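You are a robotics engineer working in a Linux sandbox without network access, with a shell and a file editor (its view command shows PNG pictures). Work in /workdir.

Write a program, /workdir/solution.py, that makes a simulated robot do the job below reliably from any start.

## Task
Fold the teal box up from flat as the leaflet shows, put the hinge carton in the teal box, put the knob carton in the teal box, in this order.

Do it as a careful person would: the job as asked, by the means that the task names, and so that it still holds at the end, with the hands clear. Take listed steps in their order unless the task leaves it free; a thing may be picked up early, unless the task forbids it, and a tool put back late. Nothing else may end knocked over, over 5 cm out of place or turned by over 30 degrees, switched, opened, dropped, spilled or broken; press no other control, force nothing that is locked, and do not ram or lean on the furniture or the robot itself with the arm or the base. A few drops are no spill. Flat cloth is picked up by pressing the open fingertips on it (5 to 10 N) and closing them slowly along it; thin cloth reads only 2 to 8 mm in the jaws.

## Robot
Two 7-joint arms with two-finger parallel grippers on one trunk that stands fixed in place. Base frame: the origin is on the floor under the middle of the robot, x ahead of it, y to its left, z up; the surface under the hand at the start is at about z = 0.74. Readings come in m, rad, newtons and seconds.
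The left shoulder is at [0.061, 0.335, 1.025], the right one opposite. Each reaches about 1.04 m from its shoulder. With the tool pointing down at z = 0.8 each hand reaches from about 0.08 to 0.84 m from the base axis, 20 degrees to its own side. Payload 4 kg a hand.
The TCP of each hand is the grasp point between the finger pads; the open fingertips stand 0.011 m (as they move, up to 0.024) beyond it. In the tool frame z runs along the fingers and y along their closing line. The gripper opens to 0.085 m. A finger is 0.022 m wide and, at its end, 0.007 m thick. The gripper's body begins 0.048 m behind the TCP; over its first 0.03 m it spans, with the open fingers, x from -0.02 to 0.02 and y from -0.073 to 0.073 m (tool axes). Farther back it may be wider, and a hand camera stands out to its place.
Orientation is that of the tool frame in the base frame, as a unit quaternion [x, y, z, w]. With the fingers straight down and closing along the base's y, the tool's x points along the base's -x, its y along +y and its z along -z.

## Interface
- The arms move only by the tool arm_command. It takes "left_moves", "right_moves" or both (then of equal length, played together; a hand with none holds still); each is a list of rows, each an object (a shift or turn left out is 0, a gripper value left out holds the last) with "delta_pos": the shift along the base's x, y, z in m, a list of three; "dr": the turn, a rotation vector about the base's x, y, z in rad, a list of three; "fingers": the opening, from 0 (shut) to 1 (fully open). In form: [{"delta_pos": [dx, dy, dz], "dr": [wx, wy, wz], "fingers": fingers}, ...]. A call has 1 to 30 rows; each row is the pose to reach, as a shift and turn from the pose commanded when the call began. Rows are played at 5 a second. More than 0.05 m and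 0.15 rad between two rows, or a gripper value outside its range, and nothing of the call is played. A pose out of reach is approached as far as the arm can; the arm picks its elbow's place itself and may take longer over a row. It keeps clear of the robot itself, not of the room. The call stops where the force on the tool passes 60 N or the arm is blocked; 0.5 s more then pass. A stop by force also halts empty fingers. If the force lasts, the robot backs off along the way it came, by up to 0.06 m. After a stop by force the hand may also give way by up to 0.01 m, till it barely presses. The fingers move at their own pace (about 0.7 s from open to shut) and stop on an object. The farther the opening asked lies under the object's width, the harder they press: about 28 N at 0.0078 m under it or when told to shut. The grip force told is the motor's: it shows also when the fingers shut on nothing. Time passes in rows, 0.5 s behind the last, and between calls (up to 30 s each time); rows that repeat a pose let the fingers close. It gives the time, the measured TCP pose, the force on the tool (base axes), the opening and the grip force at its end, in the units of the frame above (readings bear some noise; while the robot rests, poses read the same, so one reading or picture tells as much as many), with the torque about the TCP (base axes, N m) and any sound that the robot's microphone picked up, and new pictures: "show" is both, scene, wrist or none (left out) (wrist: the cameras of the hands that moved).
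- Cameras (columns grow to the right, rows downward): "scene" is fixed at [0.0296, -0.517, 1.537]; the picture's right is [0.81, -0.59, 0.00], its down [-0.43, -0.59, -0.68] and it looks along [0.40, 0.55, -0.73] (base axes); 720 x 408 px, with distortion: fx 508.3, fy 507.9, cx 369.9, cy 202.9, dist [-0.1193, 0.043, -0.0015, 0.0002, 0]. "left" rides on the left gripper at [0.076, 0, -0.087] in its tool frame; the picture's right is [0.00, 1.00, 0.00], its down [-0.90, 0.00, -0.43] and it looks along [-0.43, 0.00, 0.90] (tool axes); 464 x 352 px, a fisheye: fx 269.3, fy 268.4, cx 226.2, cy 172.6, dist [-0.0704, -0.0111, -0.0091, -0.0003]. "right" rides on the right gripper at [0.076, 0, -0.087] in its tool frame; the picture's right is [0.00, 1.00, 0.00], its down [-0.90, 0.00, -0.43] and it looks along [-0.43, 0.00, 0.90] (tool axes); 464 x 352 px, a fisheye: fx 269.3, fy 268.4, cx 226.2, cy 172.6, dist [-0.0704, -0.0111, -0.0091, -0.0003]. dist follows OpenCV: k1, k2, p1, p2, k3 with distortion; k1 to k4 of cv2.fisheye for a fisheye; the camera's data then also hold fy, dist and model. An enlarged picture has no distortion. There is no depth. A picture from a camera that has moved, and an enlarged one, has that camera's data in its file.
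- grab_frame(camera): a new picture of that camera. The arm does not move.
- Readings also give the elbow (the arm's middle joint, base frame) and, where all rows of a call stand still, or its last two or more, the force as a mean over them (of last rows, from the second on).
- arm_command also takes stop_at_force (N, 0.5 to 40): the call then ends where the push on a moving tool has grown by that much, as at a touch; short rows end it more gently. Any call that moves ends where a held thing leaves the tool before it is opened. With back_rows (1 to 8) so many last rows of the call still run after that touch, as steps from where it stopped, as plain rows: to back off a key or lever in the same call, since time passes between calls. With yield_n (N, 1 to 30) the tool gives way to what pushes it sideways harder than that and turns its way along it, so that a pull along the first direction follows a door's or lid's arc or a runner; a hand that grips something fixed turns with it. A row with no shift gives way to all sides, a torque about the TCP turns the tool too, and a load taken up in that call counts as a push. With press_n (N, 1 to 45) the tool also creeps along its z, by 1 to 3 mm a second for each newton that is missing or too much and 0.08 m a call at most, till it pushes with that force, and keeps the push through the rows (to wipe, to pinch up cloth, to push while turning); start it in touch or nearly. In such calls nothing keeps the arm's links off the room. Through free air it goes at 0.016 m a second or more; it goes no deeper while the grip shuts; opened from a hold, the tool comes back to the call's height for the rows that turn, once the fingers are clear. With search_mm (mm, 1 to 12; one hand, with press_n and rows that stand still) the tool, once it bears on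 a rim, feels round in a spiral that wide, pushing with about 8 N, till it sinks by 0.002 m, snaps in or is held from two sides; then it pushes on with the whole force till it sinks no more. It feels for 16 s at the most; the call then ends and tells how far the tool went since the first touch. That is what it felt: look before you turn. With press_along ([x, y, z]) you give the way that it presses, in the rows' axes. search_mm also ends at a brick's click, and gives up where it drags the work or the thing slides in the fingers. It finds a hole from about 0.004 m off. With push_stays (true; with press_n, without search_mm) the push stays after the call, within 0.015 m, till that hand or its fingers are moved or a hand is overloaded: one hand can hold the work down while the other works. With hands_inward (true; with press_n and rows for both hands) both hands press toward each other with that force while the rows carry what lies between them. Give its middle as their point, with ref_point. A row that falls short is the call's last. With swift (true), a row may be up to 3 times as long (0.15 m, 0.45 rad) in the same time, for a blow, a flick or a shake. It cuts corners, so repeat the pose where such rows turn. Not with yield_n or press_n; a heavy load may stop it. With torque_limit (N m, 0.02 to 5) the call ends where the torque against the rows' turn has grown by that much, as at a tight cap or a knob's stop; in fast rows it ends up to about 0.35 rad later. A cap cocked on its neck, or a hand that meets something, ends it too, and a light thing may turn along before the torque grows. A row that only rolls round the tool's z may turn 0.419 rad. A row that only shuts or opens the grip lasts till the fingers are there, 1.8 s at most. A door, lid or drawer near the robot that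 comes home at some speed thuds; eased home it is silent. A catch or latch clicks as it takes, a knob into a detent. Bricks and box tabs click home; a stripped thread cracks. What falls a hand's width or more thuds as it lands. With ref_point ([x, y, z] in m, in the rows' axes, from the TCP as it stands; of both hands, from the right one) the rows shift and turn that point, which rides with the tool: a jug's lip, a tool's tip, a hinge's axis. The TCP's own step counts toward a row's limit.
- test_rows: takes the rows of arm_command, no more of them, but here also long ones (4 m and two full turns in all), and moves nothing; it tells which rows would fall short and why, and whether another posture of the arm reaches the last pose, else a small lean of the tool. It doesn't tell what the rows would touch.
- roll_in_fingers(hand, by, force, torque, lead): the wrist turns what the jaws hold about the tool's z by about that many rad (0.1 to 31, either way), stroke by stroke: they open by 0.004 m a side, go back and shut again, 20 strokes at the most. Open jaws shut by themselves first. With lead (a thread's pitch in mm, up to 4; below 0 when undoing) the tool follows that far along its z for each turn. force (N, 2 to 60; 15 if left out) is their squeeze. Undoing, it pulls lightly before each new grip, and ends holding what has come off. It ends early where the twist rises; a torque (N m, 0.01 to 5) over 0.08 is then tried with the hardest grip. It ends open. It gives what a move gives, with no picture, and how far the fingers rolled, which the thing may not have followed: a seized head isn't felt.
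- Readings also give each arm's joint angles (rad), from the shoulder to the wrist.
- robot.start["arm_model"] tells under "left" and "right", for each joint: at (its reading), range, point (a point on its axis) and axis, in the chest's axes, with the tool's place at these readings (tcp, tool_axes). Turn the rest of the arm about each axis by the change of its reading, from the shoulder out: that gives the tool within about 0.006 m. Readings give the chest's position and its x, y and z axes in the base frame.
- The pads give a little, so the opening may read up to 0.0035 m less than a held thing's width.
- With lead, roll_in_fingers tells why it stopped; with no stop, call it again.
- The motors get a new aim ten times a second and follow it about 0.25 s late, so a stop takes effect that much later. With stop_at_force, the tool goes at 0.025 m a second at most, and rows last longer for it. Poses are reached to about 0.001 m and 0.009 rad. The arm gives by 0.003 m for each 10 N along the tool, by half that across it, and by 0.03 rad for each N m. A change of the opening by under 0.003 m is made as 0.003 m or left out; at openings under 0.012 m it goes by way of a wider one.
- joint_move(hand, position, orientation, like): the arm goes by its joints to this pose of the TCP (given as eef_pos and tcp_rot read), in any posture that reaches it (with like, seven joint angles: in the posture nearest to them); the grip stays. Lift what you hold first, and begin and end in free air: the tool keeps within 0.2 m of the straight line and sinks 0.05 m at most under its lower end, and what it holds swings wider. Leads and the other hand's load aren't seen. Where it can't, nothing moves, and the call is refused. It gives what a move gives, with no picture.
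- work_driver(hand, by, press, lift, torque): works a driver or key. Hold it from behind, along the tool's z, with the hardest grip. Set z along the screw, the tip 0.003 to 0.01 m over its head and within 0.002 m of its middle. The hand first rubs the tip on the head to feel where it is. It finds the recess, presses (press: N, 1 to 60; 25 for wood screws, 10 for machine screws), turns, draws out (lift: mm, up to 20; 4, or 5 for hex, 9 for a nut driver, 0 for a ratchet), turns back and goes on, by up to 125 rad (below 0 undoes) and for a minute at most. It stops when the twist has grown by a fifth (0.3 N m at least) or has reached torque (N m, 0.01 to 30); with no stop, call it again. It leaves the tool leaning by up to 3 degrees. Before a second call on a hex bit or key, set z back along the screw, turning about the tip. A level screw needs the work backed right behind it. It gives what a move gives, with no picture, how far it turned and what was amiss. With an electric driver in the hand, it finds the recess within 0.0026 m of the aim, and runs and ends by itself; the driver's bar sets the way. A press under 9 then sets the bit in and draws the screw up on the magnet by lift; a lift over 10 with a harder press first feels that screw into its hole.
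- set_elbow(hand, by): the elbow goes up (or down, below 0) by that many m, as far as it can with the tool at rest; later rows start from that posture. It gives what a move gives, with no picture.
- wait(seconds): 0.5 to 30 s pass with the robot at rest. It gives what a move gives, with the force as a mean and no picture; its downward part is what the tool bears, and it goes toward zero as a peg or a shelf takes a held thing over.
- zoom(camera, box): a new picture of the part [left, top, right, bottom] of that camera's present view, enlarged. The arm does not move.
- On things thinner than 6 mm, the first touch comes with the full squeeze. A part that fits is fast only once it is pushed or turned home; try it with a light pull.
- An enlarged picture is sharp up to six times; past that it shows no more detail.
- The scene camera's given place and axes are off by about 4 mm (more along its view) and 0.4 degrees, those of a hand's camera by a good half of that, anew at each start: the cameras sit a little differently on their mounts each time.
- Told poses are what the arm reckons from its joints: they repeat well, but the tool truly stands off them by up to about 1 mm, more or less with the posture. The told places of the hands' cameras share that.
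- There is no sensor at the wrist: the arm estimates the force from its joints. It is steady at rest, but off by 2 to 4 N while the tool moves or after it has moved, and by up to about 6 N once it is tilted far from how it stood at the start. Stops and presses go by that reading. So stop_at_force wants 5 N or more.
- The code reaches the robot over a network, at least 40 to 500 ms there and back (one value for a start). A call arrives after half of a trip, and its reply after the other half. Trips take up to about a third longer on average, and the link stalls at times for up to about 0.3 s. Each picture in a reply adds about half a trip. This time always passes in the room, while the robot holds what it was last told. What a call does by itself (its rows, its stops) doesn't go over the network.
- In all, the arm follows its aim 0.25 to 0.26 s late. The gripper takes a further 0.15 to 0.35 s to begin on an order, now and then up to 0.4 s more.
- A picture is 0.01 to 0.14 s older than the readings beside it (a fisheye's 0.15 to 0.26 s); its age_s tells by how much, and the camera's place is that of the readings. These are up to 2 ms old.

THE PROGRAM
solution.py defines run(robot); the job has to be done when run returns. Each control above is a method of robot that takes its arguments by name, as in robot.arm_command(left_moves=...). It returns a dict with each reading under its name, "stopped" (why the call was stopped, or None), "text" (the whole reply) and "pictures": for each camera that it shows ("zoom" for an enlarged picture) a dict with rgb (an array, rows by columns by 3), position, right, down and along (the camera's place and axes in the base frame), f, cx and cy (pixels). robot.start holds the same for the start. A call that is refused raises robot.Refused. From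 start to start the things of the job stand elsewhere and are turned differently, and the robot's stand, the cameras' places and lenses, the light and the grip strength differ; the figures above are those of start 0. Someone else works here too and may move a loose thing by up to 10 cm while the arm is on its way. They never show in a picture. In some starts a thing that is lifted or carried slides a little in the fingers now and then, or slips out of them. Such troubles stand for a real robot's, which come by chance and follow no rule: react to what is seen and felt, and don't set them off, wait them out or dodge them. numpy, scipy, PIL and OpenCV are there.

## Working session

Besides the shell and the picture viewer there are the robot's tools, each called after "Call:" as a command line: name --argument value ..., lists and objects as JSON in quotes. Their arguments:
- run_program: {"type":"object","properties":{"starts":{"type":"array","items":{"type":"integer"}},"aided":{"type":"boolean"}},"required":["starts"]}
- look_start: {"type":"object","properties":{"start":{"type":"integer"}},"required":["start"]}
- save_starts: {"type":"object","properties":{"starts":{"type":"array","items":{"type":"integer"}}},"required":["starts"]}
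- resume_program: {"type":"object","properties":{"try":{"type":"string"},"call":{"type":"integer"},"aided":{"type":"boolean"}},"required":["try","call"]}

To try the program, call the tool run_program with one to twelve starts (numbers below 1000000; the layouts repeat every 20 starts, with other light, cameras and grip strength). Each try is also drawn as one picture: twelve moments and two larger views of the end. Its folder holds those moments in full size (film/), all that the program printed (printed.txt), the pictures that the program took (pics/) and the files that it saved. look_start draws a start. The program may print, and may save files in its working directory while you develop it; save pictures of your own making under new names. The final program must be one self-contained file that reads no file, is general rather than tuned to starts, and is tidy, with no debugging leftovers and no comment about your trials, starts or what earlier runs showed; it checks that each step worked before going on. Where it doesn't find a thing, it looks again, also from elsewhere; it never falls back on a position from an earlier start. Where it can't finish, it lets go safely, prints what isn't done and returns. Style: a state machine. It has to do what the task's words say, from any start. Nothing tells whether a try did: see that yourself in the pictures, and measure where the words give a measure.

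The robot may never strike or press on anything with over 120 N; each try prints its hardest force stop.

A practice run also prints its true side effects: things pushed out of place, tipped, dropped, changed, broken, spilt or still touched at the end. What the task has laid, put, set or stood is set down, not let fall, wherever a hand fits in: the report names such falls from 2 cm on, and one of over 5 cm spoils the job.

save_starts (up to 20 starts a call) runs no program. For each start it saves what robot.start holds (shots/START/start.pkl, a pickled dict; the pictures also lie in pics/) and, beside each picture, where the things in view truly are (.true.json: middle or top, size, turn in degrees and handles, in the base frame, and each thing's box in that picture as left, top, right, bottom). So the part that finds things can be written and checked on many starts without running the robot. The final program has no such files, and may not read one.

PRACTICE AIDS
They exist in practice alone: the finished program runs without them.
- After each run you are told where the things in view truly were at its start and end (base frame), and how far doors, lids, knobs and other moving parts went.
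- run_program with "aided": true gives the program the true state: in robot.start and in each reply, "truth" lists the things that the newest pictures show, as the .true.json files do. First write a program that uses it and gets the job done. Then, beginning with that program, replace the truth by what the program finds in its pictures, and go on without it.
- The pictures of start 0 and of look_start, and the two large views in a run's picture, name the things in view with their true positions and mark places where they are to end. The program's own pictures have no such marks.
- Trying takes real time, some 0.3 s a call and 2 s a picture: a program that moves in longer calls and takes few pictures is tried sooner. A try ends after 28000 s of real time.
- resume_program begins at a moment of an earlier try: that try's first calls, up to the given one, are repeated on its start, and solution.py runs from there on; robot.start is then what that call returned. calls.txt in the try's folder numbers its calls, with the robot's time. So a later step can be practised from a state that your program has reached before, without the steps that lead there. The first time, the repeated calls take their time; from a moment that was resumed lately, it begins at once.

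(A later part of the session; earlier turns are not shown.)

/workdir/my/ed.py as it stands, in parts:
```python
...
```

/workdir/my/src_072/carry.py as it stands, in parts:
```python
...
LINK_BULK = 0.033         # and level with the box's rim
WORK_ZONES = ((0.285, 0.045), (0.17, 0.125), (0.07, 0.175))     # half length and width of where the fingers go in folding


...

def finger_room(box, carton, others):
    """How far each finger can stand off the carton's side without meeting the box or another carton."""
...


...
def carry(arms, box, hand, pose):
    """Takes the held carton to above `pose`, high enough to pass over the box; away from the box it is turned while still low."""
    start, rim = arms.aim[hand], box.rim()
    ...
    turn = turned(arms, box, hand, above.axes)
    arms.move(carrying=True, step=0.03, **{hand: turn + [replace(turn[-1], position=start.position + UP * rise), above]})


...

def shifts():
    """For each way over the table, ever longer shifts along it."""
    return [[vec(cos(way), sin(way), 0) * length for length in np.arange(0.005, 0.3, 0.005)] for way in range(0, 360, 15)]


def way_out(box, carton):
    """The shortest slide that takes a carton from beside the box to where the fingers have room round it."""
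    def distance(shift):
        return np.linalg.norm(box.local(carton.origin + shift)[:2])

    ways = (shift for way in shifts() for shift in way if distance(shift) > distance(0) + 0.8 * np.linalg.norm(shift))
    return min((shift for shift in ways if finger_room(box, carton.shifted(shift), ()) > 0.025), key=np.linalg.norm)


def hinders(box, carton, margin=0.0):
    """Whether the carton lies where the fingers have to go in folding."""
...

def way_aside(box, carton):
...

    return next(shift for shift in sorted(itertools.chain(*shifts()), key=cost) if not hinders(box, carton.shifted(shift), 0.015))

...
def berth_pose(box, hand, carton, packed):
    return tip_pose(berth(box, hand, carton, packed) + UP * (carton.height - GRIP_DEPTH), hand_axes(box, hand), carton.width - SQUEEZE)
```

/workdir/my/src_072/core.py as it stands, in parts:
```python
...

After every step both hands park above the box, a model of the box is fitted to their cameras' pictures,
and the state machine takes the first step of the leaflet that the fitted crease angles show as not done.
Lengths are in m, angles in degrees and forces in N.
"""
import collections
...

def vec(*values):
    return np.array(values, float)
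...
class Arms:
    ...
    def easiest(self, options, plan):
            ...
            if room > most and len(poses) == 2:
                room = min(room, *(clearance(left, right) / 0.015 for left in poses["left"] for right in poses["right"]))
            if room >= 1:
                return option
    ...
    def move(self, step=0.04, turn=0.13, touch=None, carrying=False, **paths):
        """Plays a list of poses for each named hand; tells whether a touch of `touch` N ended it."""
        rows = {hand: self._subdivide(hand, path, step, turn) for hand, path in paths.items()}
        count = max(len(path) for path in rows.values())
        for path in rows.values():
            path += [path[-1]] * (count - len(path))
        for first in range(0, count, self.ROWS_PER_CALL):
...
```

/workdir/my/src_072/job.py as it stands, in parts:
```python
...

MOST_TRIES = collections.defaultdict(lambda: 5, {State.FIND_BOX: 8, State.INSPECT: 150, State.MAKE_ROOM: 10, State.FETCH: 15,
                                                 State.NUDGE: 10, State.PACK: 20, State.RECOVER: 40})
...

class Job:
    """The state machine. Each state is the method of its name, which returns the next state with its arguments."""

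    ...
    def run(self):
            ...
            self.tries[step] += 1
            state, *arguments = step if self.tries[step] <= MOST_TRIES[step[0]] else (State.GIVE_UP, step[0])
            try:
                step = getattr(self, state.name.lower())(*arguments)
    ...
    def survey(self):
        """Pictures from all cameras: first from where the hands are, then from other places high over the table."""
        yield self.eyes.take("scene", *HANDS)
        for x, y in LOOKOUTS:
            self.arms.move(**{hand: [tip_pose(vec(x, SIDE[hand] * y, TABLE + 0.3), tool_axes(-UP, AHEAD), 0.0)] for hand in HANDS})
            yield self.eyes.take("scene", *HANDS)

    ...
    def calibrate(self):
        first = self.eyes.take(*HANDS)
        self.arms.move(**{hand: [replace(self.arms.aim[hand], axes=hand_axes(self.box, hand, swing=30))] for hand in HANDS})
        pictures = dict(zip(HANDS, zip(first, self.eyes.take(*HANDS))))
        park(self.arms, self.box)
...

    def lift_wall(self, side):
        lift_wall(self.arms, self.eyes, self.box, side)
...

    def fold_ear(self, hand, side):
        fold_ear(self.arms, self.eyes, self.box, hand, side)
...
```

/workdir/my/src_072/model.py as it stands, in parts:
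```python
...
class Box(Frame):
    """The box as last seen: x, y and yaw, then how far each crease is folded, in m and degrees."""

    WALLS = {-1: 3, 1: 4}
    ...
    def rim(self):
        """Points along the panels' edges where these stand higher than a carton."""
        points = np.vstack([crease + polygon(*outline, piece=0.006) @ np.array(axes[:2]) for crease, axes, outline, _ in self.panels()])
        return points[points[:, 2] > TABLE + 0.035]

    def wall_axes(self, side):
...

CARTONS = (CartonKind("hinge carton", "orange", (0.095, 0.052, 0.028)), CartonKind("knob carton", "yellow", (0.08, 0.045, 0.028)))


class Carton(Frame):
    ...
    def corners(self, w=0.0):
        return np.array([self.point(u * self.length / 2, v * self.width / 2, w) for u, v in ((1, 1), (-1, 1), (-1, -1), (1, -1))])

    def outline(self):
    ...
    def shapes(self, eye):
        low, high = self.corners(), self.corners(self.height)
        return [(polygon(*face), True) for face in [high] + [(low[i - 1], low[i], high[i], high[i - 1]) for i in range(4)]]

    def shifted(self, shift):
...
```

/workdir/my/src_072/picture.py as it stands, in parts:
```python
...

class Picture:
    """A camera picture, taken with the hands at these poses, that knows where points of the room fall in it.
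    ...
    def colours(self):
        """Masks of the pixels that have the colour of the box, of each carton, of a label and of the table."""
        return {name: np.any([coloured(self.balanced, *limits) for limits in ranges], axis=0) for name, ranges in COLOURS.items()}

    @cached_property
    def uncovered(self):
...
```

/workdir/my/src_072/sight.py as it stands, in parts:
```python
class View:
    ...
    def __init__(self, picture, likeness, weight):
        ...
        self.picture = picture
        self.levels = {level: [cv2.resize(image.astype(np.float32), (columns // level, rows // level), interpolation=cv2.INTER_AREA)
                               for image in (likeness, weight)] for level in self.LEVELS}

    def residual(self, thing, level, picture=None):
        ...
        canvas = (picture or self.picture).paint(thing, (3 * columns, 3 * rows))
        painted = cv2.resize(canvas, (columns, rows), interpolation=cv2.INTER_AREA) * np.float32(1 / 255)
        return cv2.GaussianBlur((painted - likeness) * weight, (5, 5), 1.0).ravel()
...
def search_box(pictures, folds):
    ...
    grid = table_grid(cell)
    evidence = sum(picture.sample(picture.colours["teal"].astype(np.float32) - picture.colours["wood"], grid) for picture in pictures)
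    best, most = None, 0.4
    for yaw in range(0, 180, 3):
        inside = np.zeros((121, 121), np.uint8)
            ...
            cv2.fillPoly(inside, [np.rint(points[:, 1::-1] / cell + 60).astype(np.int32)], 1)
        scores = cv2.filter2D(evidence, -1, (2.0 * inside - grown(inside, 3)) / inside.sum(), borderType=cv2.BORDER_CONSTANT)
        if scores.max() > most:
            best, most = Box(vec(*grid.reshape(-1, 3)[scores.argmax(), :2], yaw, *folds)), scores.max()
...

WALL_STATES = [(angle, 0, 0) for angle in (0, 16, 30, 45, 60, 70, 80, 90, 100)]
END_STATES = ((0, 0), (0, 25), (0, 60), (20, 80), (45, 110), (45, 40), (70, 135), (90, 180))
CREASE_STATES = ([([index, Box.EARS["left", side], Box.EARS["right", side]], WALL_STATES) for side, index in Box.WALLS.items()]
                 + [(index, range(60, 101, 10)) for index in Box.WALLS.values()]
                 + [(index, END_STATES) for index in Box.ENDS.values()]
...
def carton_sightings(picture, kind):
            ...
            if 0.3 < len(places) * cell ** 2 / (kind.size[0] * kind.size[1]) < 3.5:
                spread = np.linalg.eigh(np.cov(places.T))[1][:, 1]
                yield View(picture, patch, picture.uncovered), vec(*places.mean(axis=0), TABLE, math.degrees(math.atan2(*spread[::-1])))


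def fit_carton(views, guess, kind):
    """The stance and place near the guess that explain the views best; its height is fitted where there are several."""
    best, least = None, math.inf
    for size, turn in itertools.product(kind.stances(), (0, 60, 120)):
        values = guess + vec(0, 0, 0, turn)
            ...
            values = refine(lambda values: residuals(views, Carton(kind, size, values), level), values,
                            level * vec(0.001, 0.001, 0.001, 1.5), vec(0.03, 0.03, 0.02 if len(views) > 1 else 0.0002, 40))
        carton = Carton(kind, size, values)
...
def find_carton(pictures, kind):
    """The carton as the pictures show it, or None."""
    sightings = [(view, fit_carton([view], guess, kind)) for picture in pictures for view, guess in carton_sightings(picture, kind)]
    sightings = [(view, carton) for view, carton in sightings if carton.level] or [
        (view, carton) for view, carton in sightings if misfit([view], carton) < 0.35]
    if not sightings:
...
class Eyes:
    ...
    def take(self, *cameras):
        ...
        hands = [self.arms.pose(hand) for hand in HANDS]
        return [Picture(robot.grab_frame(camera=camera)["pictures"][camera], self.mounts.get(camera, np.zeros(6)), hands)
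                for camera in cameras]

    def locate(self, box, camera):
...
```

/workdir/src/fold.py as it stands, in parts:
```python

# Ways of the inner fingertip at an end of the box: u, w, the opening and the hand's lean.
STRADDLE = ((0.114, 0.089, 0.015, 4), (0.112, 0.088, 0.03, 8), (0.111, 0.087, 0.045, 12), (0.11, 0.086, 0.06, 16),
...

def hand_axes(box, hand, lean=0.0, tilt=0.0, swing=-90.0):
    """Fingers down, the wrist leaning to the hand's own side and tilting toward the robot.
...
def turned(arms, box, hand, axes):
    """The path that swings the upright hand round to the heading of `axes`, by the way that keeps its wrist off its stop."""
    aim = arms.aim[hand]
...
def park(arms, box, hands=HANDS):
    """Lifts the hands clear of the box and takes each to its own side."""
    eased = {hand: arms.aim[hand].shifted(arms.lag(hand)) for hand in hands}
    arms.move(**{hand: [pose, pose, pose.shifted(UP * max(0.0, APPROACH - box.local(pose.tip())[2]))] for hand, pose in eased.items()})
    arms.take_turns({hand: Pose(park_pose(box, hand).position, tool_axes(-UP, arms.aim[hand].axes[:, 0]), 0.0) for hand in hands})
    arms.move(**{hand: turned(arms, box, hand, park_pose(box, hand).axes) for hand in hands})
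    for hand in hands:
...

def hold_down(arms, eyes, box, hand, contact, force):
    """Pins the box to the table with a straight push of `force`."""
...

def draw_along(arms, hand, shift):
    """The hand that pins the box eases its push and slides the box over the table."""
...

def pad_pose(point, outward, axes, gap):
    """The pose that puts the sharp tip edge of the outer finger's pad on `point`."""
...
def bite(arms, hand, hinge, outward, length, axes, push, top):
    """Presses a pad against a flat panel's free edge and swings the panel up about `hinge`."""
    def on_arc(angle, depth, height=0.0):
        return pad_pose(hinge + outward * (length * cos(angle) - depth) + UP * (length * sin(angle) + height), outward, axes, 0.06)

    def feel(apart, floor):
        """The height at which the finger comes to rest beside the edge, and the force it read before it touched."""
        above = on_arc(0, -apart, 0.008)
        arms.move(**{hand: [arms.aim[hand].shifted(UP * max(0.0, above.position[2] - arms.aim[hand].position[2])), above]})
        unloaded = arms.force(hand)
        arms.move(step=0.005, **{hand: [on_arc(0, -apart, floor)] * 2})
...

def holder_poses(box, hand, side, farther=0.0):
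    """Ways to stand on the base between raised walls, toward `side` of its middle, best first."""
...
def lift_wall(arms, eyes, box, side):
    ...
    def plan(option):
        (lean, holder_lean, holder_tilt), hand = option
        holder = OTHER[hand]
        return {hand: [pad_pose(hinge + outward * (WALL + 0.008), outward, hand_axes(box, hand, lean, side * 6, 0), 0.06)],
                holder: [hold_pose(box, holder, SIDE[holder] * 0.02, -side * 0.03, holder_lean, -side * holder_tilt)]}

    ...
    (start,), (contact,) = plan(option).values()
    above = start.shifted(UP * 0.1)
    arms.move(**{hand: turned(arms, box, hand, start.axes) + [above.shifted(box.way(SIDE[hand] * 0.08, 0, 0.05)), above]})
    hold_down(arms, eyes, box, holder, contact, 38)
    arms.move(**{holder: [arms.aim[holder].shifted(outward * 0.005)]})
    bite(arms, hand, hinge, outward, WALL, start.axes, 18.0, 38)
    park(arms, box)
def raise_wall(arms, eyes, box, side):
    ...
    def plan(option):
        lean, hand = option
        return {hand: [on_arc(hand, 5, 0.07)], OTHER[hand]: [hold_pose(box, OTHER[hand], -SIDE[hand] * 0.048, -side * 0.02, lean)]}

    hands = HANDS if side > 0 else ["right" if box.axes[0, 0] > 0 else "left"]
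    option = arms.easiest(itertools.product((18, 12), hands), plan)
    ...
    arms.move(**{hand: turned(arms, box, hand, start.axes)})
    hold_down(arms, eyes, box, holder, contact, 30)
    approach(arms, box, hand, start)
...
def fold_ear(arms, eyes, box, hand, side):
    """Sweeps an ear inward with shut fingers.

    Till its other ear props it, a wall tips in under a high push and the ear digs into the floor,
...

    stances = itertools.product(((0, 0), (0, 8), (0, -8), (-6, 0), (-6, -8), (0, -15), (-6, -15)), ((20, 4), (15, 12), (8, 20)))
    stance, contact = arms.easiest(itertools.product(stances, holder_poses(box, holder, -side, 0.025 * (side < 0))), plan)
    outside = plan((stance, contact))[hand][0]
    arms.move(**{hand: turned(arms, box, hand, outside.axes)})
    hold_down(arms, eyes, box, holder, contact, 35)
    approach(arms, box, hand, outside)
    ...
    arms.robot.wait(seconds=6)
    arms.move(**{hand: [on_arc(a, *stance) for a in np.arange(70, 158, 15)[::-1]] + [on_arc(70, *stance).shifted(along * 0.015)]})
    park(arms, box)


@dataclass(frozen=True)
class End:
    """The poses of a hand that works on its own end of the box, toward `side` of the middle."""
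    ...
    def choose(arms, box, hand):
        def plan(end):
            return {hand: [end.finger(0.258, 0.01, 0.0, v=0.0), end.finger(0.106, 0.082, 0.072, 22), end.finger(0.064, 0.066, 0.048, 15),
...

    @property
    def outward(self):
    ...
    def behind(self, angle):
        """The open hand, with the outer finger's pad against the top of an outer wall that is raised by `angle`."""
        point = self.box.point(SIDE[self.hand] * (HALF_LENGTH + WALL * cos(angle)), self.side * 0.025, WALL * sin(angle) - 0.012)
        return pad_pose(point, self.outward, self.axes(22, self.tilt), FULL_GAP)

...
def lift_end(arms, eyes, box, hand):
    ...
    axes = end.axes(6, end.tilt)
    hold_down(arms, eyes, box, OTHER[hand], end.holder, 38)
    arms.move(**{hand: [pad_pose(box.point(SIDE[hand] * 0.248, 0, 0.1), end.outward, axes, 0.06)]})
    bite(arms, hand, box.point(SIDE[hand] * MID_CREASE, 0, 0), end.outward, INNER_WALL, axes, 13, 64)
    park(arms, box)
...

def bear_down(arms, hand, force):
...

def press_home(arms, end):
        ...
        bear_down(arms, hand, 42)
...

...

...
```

```bash
cd /workdir && rm -rf my/src_pre && cp -r src my/src_pre && python3 - <<'E'
import sys; sys.path.insert(0,'my')
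from ed import F
def head(f,title):
    f.t='\n\n# '+('--- '+title+' ').ljust(118,'-')+'\n\n'+f.t.lstrip('\n') if not f.t.lstrip('\n').startswith(('def ','class ')) else '\n\n# '+('--- '+title+' ').ljust(118,'-')+'\n\n'+f.t.lstrip('\n')
    open(f.p,'w').write(f.t)
def banner(title): return '# '+('--- '+title+' ').ljust(118,'-')+'\n\n'

c=F('core')
c.rep('''After every step both hands park above the box, a model of the box is fitted to their cameras' pictures,
and the state machine takes the first step of the leaflet that the fitted crease angles show as not done.
Lengths are in m, angles in degrees and forces in N.
''','''The leaflet's steps: long walls up, their four ears in, then at each end the outer wall up and the inner wall
rolled down over the ears till its tabs click into the base. After every step both hands park above the box,
a model of the box is fitted to their cameras' pictures, and the state machine (Job, at the end of this file)
takes the first step that the fitted crease angles show as not done.

Lengths are in m, angles in degrees and forces in N.
''')
c.rep('def vec(*values):',banner('Poses and arm motion')+'def vec(*values):')
c.rep('''                room = min(room, *(clearance(left, right) / 0.015 for left in poses["left"] for right in poses["right"]))
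''','''                pairs = itertools.product(poses["left"], poses["right"])
                room = min(room, *(clearance(*pair) / 0.015 for pair in pairs))
''')
c.rep('''        """Plays a list of poses for each named hand; tells whether a touch of `touch` N ended it."""
''','''        """Plays a list of poses for each named hand; tells whether a touch of `touch` N ended it.

        `step` and `turn` (rad) set the pace: they are the most that one row shifts and turns a hand.
        """
''')

p=F('picture'); head(p,'Pictures')
p.rep('''        return {name: np.any([coloured(self.balanced, *limits) for limits in ranges], axis=0) for name, ranges in COLOURS.items()}
''','''        return {name: np.any([coloured(self.balanced, *limits) for limits in ranges], axis=0)
                for name, ranges in COLOURS.items()}
''')

m=F('model'); head(m,'Models of the box and the cartons')
m.rep('''        points = np.vstack([crease + polygon(*outline, piece=0.006) @ np.array(axes[:2]) for crease, axes, outline, _ in self.panels()])
''','''        points = np.vstack([crease + polygon(*outline, piece=0.006) @ np.array(axes[:2])
                            for crease, axes, outline, _ in self.panels()])
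''')
m.rep('''(0.095, 0.052, 0.028)), CartonKind(''','''(0.095, 0.052, 0.028)),
           CartonKind(''')
m.rep('''        return np.array([self.point(u * self.length / 2, v * self.width / 2, w) for u, v in ((1, 1), (-1, 1), (-1, -1), (1, -1))])
''','''        signs = (1, 1), (-1, 1), (-1, -1), (1, -1)
        return np.array([self.point(u * self.length / 2, v * self.width / 2, w) for u, v in signs])
''')
m.rep('''        return [(polygon(*face), True) for face in [high] + [(low[i - 1], low[i], high[i], high[i - 1]) for i in range(4)]]
''','''        sides = [(low[i - 1], low[i], high[i], high[i - 1]) for i in range(4)]
        return [(polygon(*face), True) for face in [high, *sides]]
''')
m.rep('''    """The box as last seen: x, y and yaw, then how far each crease is folded, in m and degrees."""
''','''    """The box as last seen: x, y and yaw, then how far each crease is folded.

    A long wall goes by its side (1 near the robot, -1 far from it) and an end by the hand that is on its side.
    """
''')

s=F('sight'); head(s,'Finding the box and the cartons')
s.rep('''        self.levels = {level: [cv2.resize(image.astype(np.float32), (columns // level, rows // level), interpolation=cv2.INTER_AREA)
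                               for image in (likeness, weight)] for level in self.LEVELS}
''','''        self.levels = {level: [shrunk(image.astype(np.float32), columns // level, rows // level)
                               for image in (likeness, weight)] for level in self.LEVELS}
''')
s.rep('cv2.resize(canvas, (columns, rows), interpolation=cv2.INTER_AREA)','shrunk(canvas, columns, rows)')
p.rep('class Picture:','''def shrunk(image, columns, rows):
    return cv2.resize(image, (columns, rows), interpolation=cv2.INTER_AREA)


class Picture:''')
s.rep('''    evidence = sum(picture.sample(picture.colours["teal"].astype(np.float32) - picture.colours["wood"], grid) for picture in pictures)
''','''    evidence = sum(picture.sample(picture.colours["teal"].astype(np.float32) - picture.colours["wood"], grid)
                   for picture in pictures)
''')
s.rep('''        scores = cv2.filter2D(evidence, -1, (2.0 * inside - grown(inside, 3)) / inside.sum(), borderType=cv2.BORDER_CONSTANT)
''','''        stencil = (2.0 * inside - grown(inside, 3)) / inside.sum()
        scores = cv2.filter2D(evidence, -1, stencil, borderType=cv2.BORDER_CONSTANT)
''')
s.rep('''WALL_STATES = [''','''# Coarse guesses for groups of creases: their places among a box's values, and the angles to try there.
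WALL_STATES = [''')
s.rep('''WALL_STATES) for side, index in Box.WALLS.items()]''','''WALL_STATES)
                  for side, index in Box.WALLS.items()]''')
s.rep('''                spread = np.linalg.eigh(np.cov(places.T))[1][:, 1]
                yield View(picture, patch, picture.uncovered), vec(*places.mean(axis=0), TABLE, math.degrees(math.atan2(*spread[::-1])))
''','''                longest = np.linalg.eigh(np.cov(places.T))[1][:, 1]
                yaw = math.degrees(math.atan2(longest[1], longest[0]))
                yield View(picture, patch, picture.uncovered), vec(*places.mean(axis=0), TABLE, yaw)
''')
s.rep('''    best, least = None, math.inf
    for size, turn''','''    doubts = vec(0.03, 0.03, 0.02 if len(views) > 1 else 0.0002, 40)
    best, least = None, math.inf
    for size, turn''')
s.rep('''1.5), vec(0.03, 0.03, 0.02 if len(views) > 1 else 0.0002, 40))''','''1.5), doubts)''')
s.rep('''    sightings = [(view, fit_carton([view], guess, kind)) for picture in pictures for view, guess in carton_sightings(picture, kind)]
''','''    sightings = [(view, fit_carton([view], guess, kind))
                 for picture in pictures for view, guess in carton_sightings(picture, kind)]
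''')
s.rep('''        return [Picture(robot.grab_frame(camera=camera)["pictures"][camera], self.mounts.get(camera, np.zeros(6)), hands)
                for camera in cameras]
''','''        frames = {camera: robot.grab_frame(camera=camera)["pictures"][camera] for camera in cameras}
        return [Picture(frame, self.mounts.get(camera, np.zeros(6)), hands) for camera, frame in frames.items()]
''')

f=F('fold')
blk=f.t[f.t.index('# Ways of the inner'):f.t.index('def hand_axes')]
f.rep(blk,''); head(f,'Parking and holding')
f.rep('''    """The path that swings the upright hand round to the heading of `axes`, by the way that keeps its wrist off its stop."""''',
 '''    """The path that swings the upright hand round to the heading of `axes`, keeping its wrist off its stop."""''')
f.rep('''    eased = {hand: arms.aim[hand].shifted(arms.lag(hand)) for hand in hands}
    arms.move(**{hand: [pose, pose, pose.shifted(UP * max(0.0, APPROACH - box.local(pose.tip())[2]))] for hand, pose in eased.items()})
    arms.take_turns({hand: Pose(park_pose(box, hand).position, tool_axes(-UP, arms.aim[hand].axes[:, 0]), 0.0) for hand in hands})
''','''    def lift_off(hand):
        eased = arms.aim[hand].shifted(arms.lag(hand))
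        return [eased, eased, eased.shifted(UP * max(0.0, APPROACH - box.local(eased.tip())[2]))]

    def upright(hand):
        return replace(park_pose(box, hand), axes=tool_axes(-UP, arms.aim[hand].axes[:, 0]))

    arms.move(**{hand: lift_off(hand) for hand in hands})
    arms.take_turns({hand: upright(hand) for hand in hands})
''')
hp=f.t[f.t.index('def holder_poses'):f.t.index('def lift_wall')]
f.rep(hp,''); f.rep('def hold_down(',hp+'def hold_down(')
bd=f.t[f.t.index('def bear_down'):f.t.index('def press_home')]
f.rep(bd,''); f.rep('def draw_along(',bd+'def draw_along(')
f.rep('def pad_pose(',banner('Folding the long walls and their ears')+'def pad_pose(')
f.rep('''    """Presses a pad against a flat panel's free edge and swings the panel up about `hinge`."""
    def on_arc(angle, depth, height=0.0):
        return pad_pose(hinge + outward * (length * cos(angle) - depth) + UP * (length * sin(angle) + height), outward, axes, 0.06)
''','''    """Presses a pad against a flat panel's free edge with `push` N and swings the panel up about `hinge` to `top`."""
    def on_arc(angle, depth, height=0.0):
        point = hinge + outward * (length * cos(angle) - depth) + UP * (length * sin(angle) + height)
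        return pad_pose(point, outward, axes, 0.06)
''')
f.rep('''        above = on_arc(0, -apart, 0.008)
        arms.move(**{hand: [arms.aim[hand].shifted(UP * max(0.0, above.position[2] - arms.aim[hand].position[2])), above]})
''','''        aim, above = arms.aim[hand], on_arc(0, -apart, 0.008)
        arms.move(**{hand: [aim.shifted(UP * max(0.0, above.position[2] - aim.position[2])), above]})
''')
f.rep('''        return {hand: [pad_pose(hinge + outward * (WALL + 0.008), outward, hand_axes(box, hand, lean, side * 6, 0), 0.06)],
''','''        axes = hand_axes(box, hand, lean, side * 6, 0)
        return {hand: [pad_pose(hinge + outward * (WALL + 0.008), outward, axes, 0.06)],
''')
f.rep('''        holder = OTHER[hand]
        axes = hand_axes(box, hand, lean, side * 6, 0)
''','''        holder, axes = OTHER[hand], hand_axes(box, hand, lean, side * 6, 0)
''')
f.rep('''    above = start.shifted(UP * 0.1)
    arms.move(**{hand: turned(arms, box, hand, start.axes) + [above.shifted(box.way(SIDE[hand] * 0.08, 0, 0.05)), above]})
''','''    above = start.shifted(UP * APPROACH)
    aside = above.shifted(box.way(SIDE[hand] * 0.08, 0, 0.05))
    arms.move(**{hand: turned(arms, box, hand, start.axes) + [aside, above]})
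''')
f.rep("bite(arms, hand, hinge, outward, WALL, start.axes, 18.0, 38)","bite(arms, hand, hinge, outward, WALL, start.axes, push=18, top=38)")
f.rep("end.outward, INNER_WALL, axes, 13, 64)","end.outward, INNER_WALL, axes, push=13, top=64)")
for a in ('contact, 38)','contact, 30)','contact, 35)','end.holder, 38)','end.holder, 30)'):
    f.rep(a,a.replace(', ',', force='))
f.rep('bear_down(arms, hand, 42)','bear_down(arms, hand, force=42)').rep('bear_down(arms, hand, 36)','bear_down(arms, hand, force=36)')
f.rep('''        return {hand: [on_arc(hand, 5, 0.07)], OTHER[hand]: [hold_pose(box, OTHER[hand], -SIDE[hand] * 0.048, -side * 0.02, lean)]}
''','''        return {hand: [on_arc(hand, 5, 0.07)],
                OTHER[hand]: [hold_pose(box, OTHER[hand], -SIDE[hand] * 0.048, -side * 0.02, lean)]}
''')
f.rep('''    stances = itertools.product(((0, 0), (0, 8), (0, -8), (-6, 0), (-6, -8), (0, -15), (-6, -15)), ((20, 4), (15, 12), (8, 20)))
    stance, contact = arms.easiest(itertools.product(stances, holder_poses(box, holder, -side, 0.025 * (side < 0))), plan)
''','''    stances = itertools.product(EAR_STANCES, EAR_SLANTS)
    contacts = holder_poses(box, holder, -side, farther=0.025 if side < 0 else 0.0)
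    stance, contact = arms.easiest(itertools.product(stances, contacts), plan)
''')
f.rep('def fold_ear(','''# Lean and tilt of a hand that sweeps an ear in, best first: for the sweep itself, and for a slanted beginning.
EAR_STANCES = ((0, 0), (0, 8), (0, -8), (-6, 0), (-6, -8), (0, -15), (-6, -15))
EAR_SLANTS = ((20, 4), (15, 12), (8, 20))


def fold_ear(''')
f.rep('''    """Sweeps an ear inward with shut fingers.
''','''    """Sweeps an ear far inward with shut fingers and holds it there a while, so that it springs back to square.
''')
f.rep('''    arms.move(**{hand: [on_arc(a, *stance) for a in np.arange(70, 158, 15)[::-1]] + [on_arc(70, *stance).shifted(along * 0.015)]})
''','''    back = [on_arc(a, *stance) for a in np.arange(70, 158, 15)[::-1]]
    arms.move(**{hand: back + [back[-1].shifted(along * 0.015)]})
''')
f.rep('''@dataclass(frozen=True)
class End:''',banner('Folding the ends')+'''# Ways of the inner fingertip (u, w, the opening and the hand's lean): over the raised wall, then down inside it.
STRADDLE = ((0.114, 0.089, 0.015, 4), (0.112, 0.088, 0.03, 8), (0.111, 0.087, 0.045, 12), (0.11, 0.086, 0.06, 16),
            (0.108, 0.084, 0.072, 19), (0.106, 0.082, 0.072, 22), (0.103, 0.079, 0.068, 22), (0.1, 0.077, 0.06, 22),
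            (0.095, 0.075, 0.05, 22), (0.085, 0.072, 0.048, 20), (0.075, 0.069, 0.047, 17))
TUCK = ((0.064, 0.066, 0.048, 15), (0.066, 0.055, 0.045, 10))
ROLL = ((0.066, 0.053, 0.045), (0.072, 0.041, 0.038), (0.08, 0.033, 0.03), (0.088, 0.029, 0.02), (0.095, 0.027, 0.011),
        (0.1, 0.025, 0.007))


@dataclass(frozen=True)
class End:''')
f.cut('''        def plan(end):''','''    @property''','''        """The side, the tilt and the holding hand's place that leave both arms room."""
        def plan(end):
            poses = [end.finger(0.258, 0.01, 0.0, v=0.0)] + [end.finger(*place) for place in (STRADDLE[5], *TUCK)]
            return {hand: poses, OTHER[hand]: [end.holder]}

        def room_to_press(side):
            return arms.reach_margin(hand, End(box, hand, side, 0, None).pinch(0.1, 0.014, 0.01))

        side = max((1, -1), key=room_to_press)
        tilts = (0, 10, 18, 25, 32) if side > 0 else (10, 18, 0)
        contacts = holder_poses(box, OTHER[hand], -side)
        return arms.easiest((End(box, hand, side, tilt, contact) for tilt in tilts for contact in contacts), plan)

''')
f.rep('''        point = self.box.point(SIDE[self.hand] * (HALF_LENGTH + WALL * cos(angle)), self.side * 0.025, WALL * sin(angle) - 0.012)
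''','''        u, w = HALF_LENGTH + WALL * cos(angle), WALL * sin(angle) - 0.012
        point = self.box.point(SIDE[self.hand] * u, self.side * 0.025, w)
''')
f.cut('''        arms.move(step=0.005, **{hand: [end.finger(u, w, 0.0, v=0.0) for u, w in ((0.241''','''        over = [end.finger(*place) for place in STRADDLE]''','''        under = ((0.241, 0.01), (0.229, 0.022), (0.214, 0.028))
        arms.move(step=0.005, **{hand: [end.finger(u, w, 0.0, v=0.0) for u, w in under]})
        arc = [(a, np.interp(a, (20, 50), (0.098, 0.09)), np.interp(a, (20, 90), (0, 0.025))) for a in range(20, 95, 5)]
        arms.move(**{hand: [end.finger(0.115 + radius * cos(a), radius * sin(a), 0.0, v=v) for a, radius, v in arc]})
''')
f.rep("over + [end.finger(0.064, 0.066, 0.048, 15), end.finger(0.066, 0.055, 0.045, 10)]","over + [end.finger(*place) for place in TUCK]")

k=F('carry'); head(k,'Handling the cartons')
k.rep('''WORK_ZONES = ((0.285, 0.045), (0.17, 0.125), (0.07, 0.175))     # half length and width of where the fingers go in folding
''','''WORK_ZONES = ((0.285, 0.045), (0.17, 0.125), (0.07, 0.175))    # half lengths and widths of where folding fingers go
''')
k.rep('''"""Takes the held carton to above `pose`, high enough to pass over the box; away from the box it is turned while still low."""''',
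 '''"""Takes the held carton to above `pose`, clear of the box's rim; away from the box it is turned while still low."""''')
k.rep('''    arms.move(carrying=True, step=0.03, **{hand: turn + [replace(turn[-1], position=start.position + UP * rise), above]})
''','''    lifted = replace(turn[-1], position=start.position + UP * rise)
    arms.move(carrying=True, step=0.03, **{hand: turn + [lifted, above]})
''')
k.cut('def shifts():','def hinders','''def shifts():
    """Shifts over the table, every way and of every length up to 0.3 m."""
    return [vec(cos(way), sin(way), 0) * length for way in range(0, 360, 15) for length in np.arange(0.005, 0.3, 0.005)]


def way_out(box, carton):
    """The shortest slide that takes a carton from beside the box to where the fingers have room round it."""
    def distance(shift):
        return np.linalg.norm(box.local(carton.origin + shift)[:2])

    away = (shift for shift in shifts() if distance(shift) > distance(0) + 0.8 * np.linalg.norm(shift))
    return next(shift for shift in sorted(away, key=np.linalg.norm) if finger_room(box, carton.shifted(shift)) > 0.025)


''')
k.rep('def finger_room(box, carton, others):','def finger_room(box, carton, others=()):')
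k.rep('sorted(itertools.chain(*shifts()), key=cost)','sorted(shifts(), key=cost)')
k.rep('''    return tip_pose(berth(box, hand, carton, packed) + UP * (carton.height - GRIP_DEPTH), hand_axes(box, hand), carton.width - SQUEEZE)
''','''    point = berth(box, hand, carton, packed) + UP * (carton.height - GRIP_DEPTH)
    return tip_pose(point, hand_axes(box, hand), carton.width - SQUEEZE)
''')

j=F('job'); head(j,'The state machine')
j.cut('MOST_TRIES =','class Job','''USUAL_TRIES = 5           # how often a state may be entered for the same part, unless listed below
MOST_TRIES = {State.FIND_BOX: 8, State.INSPECT: 150, State.MAKE_ROOM: 10, State.FETCH: 15, State.NUDGE: 10,
              State.PACK: 20, State.RECOVER: 40}
LOOKOUTS = ((0.45, 0.2), (0.3, 0.42), (0.55, 0.42))    # where the left hand goes to look round; the right mirrors it


''')
j.rep('''            state, *arguments = step if self.tries[step] <= MOST_TRIES[step[0]] else (State.GIVE_UP, step[0])
''','''            if self.tries[step] > MOST_TRIES.get(step[0], USUAL_TRIES):
                step = State.GIVE_UP, step[0]
            state, *arguments = step
''')
j.rep('''            self.arms.move(**{hand: [tip_pose(vec(x, SIDE[hand] * y, TABLE + 0.3), tool_axes(-UP, AHEAD), 0.0)] for hand in HANDS})
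''','''            spots = {hand: vec(x, SIDE[hand] * y, TABLE + 0.3) for hand in HANDS}
            self.arms.move(**{hand: [tip_pose(spot, tool_axes(-UP, AHEAD), 0.0)] for hand, spot in spots.items()})
''')
j.rep('''        self.arms.move(**{hand: [replace(self.arms.aim[hand], axes=hand_axes(self.box, hand, swing=30))] for hand in HANDS})
''','''        swung = {hand: hand_axes(self.box, hand, swing=30) for hand in HANDS}
        self.arms.move(**{hand: [replace(self.arms.aim[hand], axes=axes)] for hand, axes in swung.items()})
''')
E
for f in core picture model sight fold carry job; do awk -v f=$f '{ if (length($0)>120) print f":"FNR": "$0 }' src/$f.py; done; cat src/job.py
```

```text
# --- The state machine ------------------------------------------------------------------------------------------------

class State(enum.Enum):
    FIND_BOX = "find the teal box"
    CALIBRATE = "calibrate the hand cameras"
    INSPECT = "inspect the box"
    MAKE_ROOM = "move a carton out of the way"
    LIFT_WALL = "lift a long wall"
    RAISE_WALL = "raise a long wall"
    FOLD_EAR = "fold an ear in"
    LIFT_END = "lift an end wall"
    ROLL_END = "roll an end wall and latch it"
    FETCH = "pick a carton up"
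    NUDGE = "slide a carton to where it can be gripped"
    PACK = "put the carton in the box"
    RECOVER = "back off"
    GIVE_UP = "let go"
    END = "end"


USUAL_TRIES = 5           # how often a state may be entered for the same part, unless listed below
MOST_TRIES = {State.FIND_BOX: 8, State.INSPECT: 150, State.MAKE_ROOM: 10, State.FETCH: 15, State.NUDGE: 10,
              State.PACK: 20, State.RECOVER: 40}
LOOKOUTS = ((0.45, 0.2), (0.3, 0.42), (0.55, 0.42))    # where the left hand goes to look round; the right mirrors it


class Job:
    """The state machine. Each state is the method of its name, which returns the next state with its arguments."""

    def __init__(self, robot):
        self.arms = Arms(robot)
        self.eyes = Eyes(self.arms)
        self.troubles = (Setback, robot.Refused)
        self.box = None
        self.clicked = set()      # the ends whose tabs were heard to latch
        self.hover = None         # the hand that stands over a carton, and that carton
        self.load = None          # the hand that holds a carton, and that carton as it was picked up
        self.inside = {}          # the cartons last seen in the box, by kind
        self.placed = set()       # the kinds that were set down there or, after a slip, seen to lie well
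        self.tries = collections.Counter()

    def run(self):
        step = (State.FIND_BOX,)
        while step[0] is not State.END:
            self.tries[step] += 1
            if self.tries[step] > MOST_TRIES.get(step[0], USUAL_TRIES):
                step = State.GIVE_UP, step[0]
            state, *arguments = step
            try:
                step = getattr(self, state.name.lower())(*arguments)
            except self.troubles as trouble:
                print(f"Could not {state.value}: {trouble}")
                step = (State.END if state is State.GIVE_UP else State.RECOVER,)

    def survey(self):
        """Pictures from all cameras: first from where the hands are, then from other places high over the table."""
        yield self.eyes.take("scene", *HANDS)
        for x, y in LOOKOUTS:
            spots = {hand: vec(x, SIDE[hand] * y, TABLE + 0.3) for hand in HANDS}
            self.arms.move(**{hand: [tip_pose(spot, tool_axes(-UP, AHEAD), 0.0)] for hand, spot in spots.items()})
            yield self.eyes.take("scene", *HANDS)

    def find_box(self):
        for hand in HANDS:
            if self.arms.aim[hand].axes[:, 0] @ AHEAD < 0:
                self.arms.swing_to(hand, replace(self.arms.aim[hand], axes=tool_axes(-UP, AHEAD)))
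        for pictures in self.survey():
            box = search_box(pictures, self.box.values[3:] if self.box else FLAT)
            if box:
                self.box = box
                park(self.arms, box)
                return (State.INSPECT,)
        raise Setback("it shows in no picture")

    def calibrate(self):
        first = self.eyes.take(*HANDS)
        swung = {hand: hand_axes(self.box, hand, swing=30) for hand in HANDS}
        self.arms.move(**{hand: [replace(self.arms.aim[hand], axes=axes)] for hand, axes in swung.items()})
        pictures = dict(zip(HANDS, zip(first, self.eyes.take(*HANDS))))
        park(self.arms, self.box)
        mounts = fit_mounts(pictures, self.box)
        if max(np.abs(mount[:3]).max() for mount in mounts.values()) > 0.012:
            raise Setback("the two looks at the blank disagree")
        self.eyes.mounts = mounts
        return (State.INSPECT,)

    def inspect(self):
        pictures = self.eyes.take(*HANDS)
        views = [box_view(picture, self.box) for picture in pictures]
        box = fit_box(views, self.box)
        if misfit(views, box) > (0.03 if self.eyes.mounts else 0.08):
            return (State.FIND_BOX,)
        self.clicked = {hand for hand in self.clicked if box.end(hand)[0] > 70}
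        self.box = box = reduce(Box.with_latched, self.clicked, box)
        if max(np.linalg.norm(park_pose(box, hand).position - self.arms.aim[hand].position) for hand in HANDS) > 0.03:
            park(self.arms, box)
            return (State.INSPECT,)
        if not self.eyes.mounts:
            return (State.CALIBRATE,)
        cartons = [carton for carton in (find_carton(pictures, kind) for kind in CARTONS) if carton]
        self.inside = {carton.kind: carton for carton in cartons if box.surrounds(carton)}
        fold = self.next_fold()
        if fold:
            return next(((State.MAKE_ROOM, carton.kind) for carton in cartons if hinders(box, carton)), fold)
        for kind in CARTONS:
            if kind not in self.inside or kind not in self.placed:
                return State.FETCH, kind
        print("The box is folded and both cartons are in it.")
        return (State.END,)

    def next_fold(self):
        """The first step of the leaflet that the box still lacks, or None."""
        box = self.box
        for side in (-1, 1):
            if box.wall(side) < WALL_RAISED and max(box.ear(hand, side) for hand in HANDS) < EAR_FOLDED:
                return State.LIFT_WALL if box.wall(side) < WALL_LIFTED else State.RAISE_WALL, side
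        farther = "left" if box.axes[0, 0] > 0 else "right"
        for hand, side in ((OTHER[farther], -1), (farther, -1), (farther, 1), (OTHER[farther], 1)):
            if box.ear(hand, side) < EAR_CLEAR and box.end(hand)[0] < 30:
                return State.FOLD_EAR, hand, side
        for hand in HANDS:
            if not box.latched(hand):
                return State.LIFT_END if box.end(hand).sum() < END_LIFTED else State.ROLL_END, hand
        return None

    def lift_wall(self, side):
        lift_wall(self.arms, self.eyes, self.box, side)
        return (State.INSPECT,)

    def raise_wall(self, side):
        raise_wall(self.arms, self.eyes, self.box, side)
        return (State.INSPECT,)

    def fold_ear(self, hand, side):
        fold_ear(self.arms, self.eyes, self.box, hand, side)
        return (State.INSPECT,)

    def lift_end(self, hand):
        lift_end(self.arms, self.eyes, self.box, hand)
        return (State.INSPECT,)

    def roll_end(self, hand):
        if roll_end(self.arms, self.eyes, self.box, hand):
            self.clicked.add(hand)
        return (State.INSPECT,)

    def others(self, kind):
        return [carton for carton in self.inside.values() if carton.kind != kind]

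    def hover_over(self, kind):
        """Finds the carton, brings the hand on its side over it, and returns it as seen from there."""
        carton = next(filter(None, (find_carton(pictures, kind) for pictures in self.survey())), None)
        if carton is None:
            raise Setback(f"the {kind.name} shows in no picture")
        park(self.arms, self.box)
        hand = "left" if self.box.local(carton.origin)[0] > 0 else "right"
        self.hover = hand, close_in(self.arms, self.eyes, self.box, hand, carton)
        return self.hover[1]

    def take_up(self):
        """Grips the carton under the hand, unless it leans or leaves the fingers no room; tells which."""
        hand, carton = self.hover
        room = finger_room(self.box, carton, self.others(carton.kind))
        if room < 0.002 or not carton.level:
            return False
        grip(self.arms, hand, carton, room)
        self.load = self.hover
        return True

    def nudge(self, kind):
        hand, carton = self.hover
        if self.box.surrounds(carton):
            shift = (berth(self.box, hand, carton, self.others(kind)) - carton.origin) * (1, 1, 0)
        else:
            shift = way_out(self.box, carton)
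        drag(self.arms, hand, carton, shift)
        park(self.arms, self.box)
        return (State.INSPECT,)

    def put_down(self, pose):
        hand, carton = self.load
        set_down(self.arms, hand, carton, pose)
        self.load = None
        park(self.arms, self.box)

    def make_room(self, kind):
        self.hover_over(kind)
        if not self.take_up():
            return State.NUDGE, kind
        hand, carton = self.load
        aside = self.arms.aim[hand].shifted(way_aside(self.box, carton))
        carry(self.arms, self.box, hand, aside)
        self.put_down(aside)
        return (State.INSPECT,)

    def fetch(self, kind):
        self.placed.discard(kind)
        carton = self.hover_over(kind)
        lies_well = carton.level and (kind is CARTONS[-1] or leaves_half_free(self.box, carton))
        if self.box.surrounds(carton) and (lies_well or self.tries[State.NUDGE, kind] >= 3):
            self.placed.add(kind)
            park(self.arms, self.box)
            return (State.INSPECT,)
        return (State.PACK,) if self.take_up() else (State.NUDGE, kind)

    def pack(self):
        hand, carton = self.load
        for _ in range(3):
            pose = berth_pose(self.box, hand, carton, self.others(carton.kind))
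            carry(self.arms, self.box, hand, pose)
            found = self.eyes.locate(self.box, OTHER[hand])
            if found.offset(self.box) < 0.006:
                self.put_down(pose)
                self.placed.add(carton.kind)
                return (State.INSPECT,)
            self.box = found
        raise Setback("the box keeps moving")

    def recover(self):
        if self.load and holds(self.arms, *self.load):
            if self.next_fold() is None:
                return (State.PACK,)
            self.put_back()
        self.load = None
        if self.box is None:
            return (State.FIND_BOX,)
        for hand in HANDS:
            if 0.002 < self.arms.pose(hand).gap < 0.03:
                self.arms.move(**{hand: [self.arms.pose(hand).with_gap(0.04)] * 4})
        park(self.arms, self.box)
        return (State.INSPECT,)

    def put_back(self):
        """Sets the held carton down where it was picked up."""
        hand, carton = self.load
        pose = grasp_pose(carton, inward_heading(hand), carton.width - SQUEEZE)
        carry(self.arms, self.box, hand, pose)
        self.put_down(pose)

    def give_up(self, failed):
        left = ["fold the teal box"] if self.box is None or self.next_fold() else []
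        left += [f"put the {kind.name} in the box" for kind in CARTONS if kind not in self.inside]
        print(f"Gave up trying to {failed.value}. Not done: {', '.join(left) or 'a last check'}.")
        if self.load and holds(self.arms, *self.load):
            self.put_back()
        self.recover()
        return (State.END,)


def run(robot):
    Job(robot).run()
```

```bash
cd /workdir && for d in runs/06[14]_* runs/072_*; do echo -n "${d:5} "; grep -o "see#[0-9]* m[0-9.]*" $d/log.txt | awk '{m=substr($2,2); if(NR<=2) a=a" "m; else if(m>x)x=m} END{printf "first%s max %s ",a,x}'; grep -h "  room" $d/log.txt | awk '{printf "%s/%s ",$2,substr($4,1,1)}'; grep -o " c[0-9-]\+" $d/log.txt | cut -c3- | sort -n | head -1; done
```

```text
061_start1 first 0.000 0.000 max 0.000 10
061_start18 first 0.000 0.000 max 0.001 7
061_start4 first 0.000 0.000 max 0.003 064_start102 first 0.000 0.000 max 0.001 10
064_start103 first 0.000 0.000 max 0.017 6
064_start105 first 0.000 0.000 max 0.002 10
064_start106 first 0.000 0.000 max 0.000 4
064_start107 first 0.000 0.000 max 0.000 4
064_start108 first 0.000 0.000 max 0.001 9
072_start109 first 0.000 0.000 max 0.001 inf/T 200.9/T 9
072_start110 first 0.000 0.000 max 0.000 73.7/T inf/T 11
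072_start111 first 0.000 0.000 max 0.003 inf/T inf/T 12
072_start112 first 0.000 0.000 max 0.000 163.8/T 268.5/T 9
072_start120 first 0.000 0.000 max 0.001 inf/T inf/T 7
072_start138 first 0.000 0.000 max 0.000 inf/T inf/T 84.7/T 5
```

```bash
cd /workdir && grep -B3 "m0.017" runs/064_start103/log.txt | cut -c1-170; for d in runs/072_*; do echo $d; grep -E "^#[0-9]+ [A-Z_]{4,}| c[0-9]( |$)" $d/log.txt | grep -B1 -E " c[0-9]( |$)" | grep -v "^--" | cut -c1-130; done
```

```text
#27 LIFT_WALL -1
feel -1.0
feel 0.5
  see#51 m0.017 [1.5 0.1 0.3] 18 1 1 5 1 1 3 -5 1 -2
runs/072_start109
#223 ROLL_END left
#235 r:-27,11,100.1 e-1,0,0 F0,3,-1 c9
runs/072_start110
runs/072_start111
runs/072_start112
#273 ROLL_END right
#284 l:26,13,99.8 e1,1,0 F0,1,-1 c9
runs/072_start120
#217 ROLL_END left
#229 r:-25,11,100.5 e0,0,1 F0,-1,-2 c7
runs/072_start138
#248 ROLL_END left
#260 r:-26,11,100.8 e0,0,1 F3,-2,0 c5
```

```bash
cd /workdir && cat > my/eq.py <<'E'
import sys,pickle,types,numpy as np
from scipy.spatial.transform import Rotation as R
def load(d):
    m=types.ModuleType('m'+d[-3:]); sys.modules[m.__name__]=m
    exec(''.join(open(f'/workdir/{d}/{n}.py').read() for n in 'core picture model sight fold carry job'.split()),m.__dict__); return m
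start=pickle.load(open('/workdir/shots/0/start.pkl','rb'))
class Fake:
    Refused=KeyError
    def __init__(s): s.start=start; s.r={k:v for k,v in start.items() if k.startswith(('left','right'))}; s.log=[]; s.n=0
    def arm_command(s,**kw):
        s.n+=1
        for h in ('left','right'):
            m=kw.get(h+'_moves')
            if m:
                s.log.append(np.array([[*x['delta_pos'],*x['dr'],x['fingers']] for x in m]))
                s.r[h+'_eef_pos']=list(np.add(s.r[h+'_eef_pos'],m[-1]['delta_pos'])); s.r[h+'_tcp_rot']=(R.from_rotvec(m[-1]['dr'])*R.from_quat(s.r[h+'_tcp_rot'])).as_quat(); s.r[h+'_opening']=max(.009,m[-1]['fingers']*.085)
        return dict(s.r,text='click' if s.click else '',stopped=None)
    def joint_move(s,**kw): return dict(s.r)
    def wait(s,**kw): pass
def trace(M):
    out=[]
    for x,y,yaw in ((.45,0,90),(.38,-.12,50),(.56,.1,118)):
      for click in (0,1):
        for name,args,folds in [('lift_wall',(1,),[0]*10),('lift_wall',(-1,),[0]*10),('raise_wall',(1,),[0]*10),('raise_wall',(-1,),[0]*10)]+[('fold_ear',(h,s),[75,75,e,e,e,e,0,0,0,0]) for h in M.HANDS for s in (1,-1) for e in (0,90)]+[(n,(h,),[75,75,90,90,90,90,a,b,a,b]) for h in M.HANDS for n,a,b in (('lift_end',0,0),('roll_end',0,28),('roll_end',50,110))]:
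            if click and name!='roll_end': continue
            f=Fake(); f.click=click; a=M.Arms(f); box=M.Box(M.vec(x,y,yaw,*folds)); eyes=types.SimpleNamespace(locate=lambda b,c:b)
            a.force=lambda h,f=f:np.array([0,0,20.]) if name in('roll_end',) else np.array([3.*f.n%7,5.*f.n%17,20.])
            M.park(a,box)
            try: getattr(M,name)(a,eyes,box,*args)
            except M.Setback as e: pass
            out.append((name,args,f.log))
    return out
A,B=trace(load(sys.argv[1])),trace(load('src')); bad=0
for (n,ar,a),(_,_,b) in zip(A,B):
    if len(a)!=len(b) or any(x.shape!=y.shape or np.abs(x-y).max()>1e-7 for x,y in zip(a,b)): print('DIFF',n,ar,len(a),len(b)); bad+=1
print(len(A),'cases',bad,'differ')
E
time python3 my/eq.py my/src_pre
```

```text
66 cases 0 differ
real	0m15.846s
user	0m15.904s
sys	0m0.060s
```

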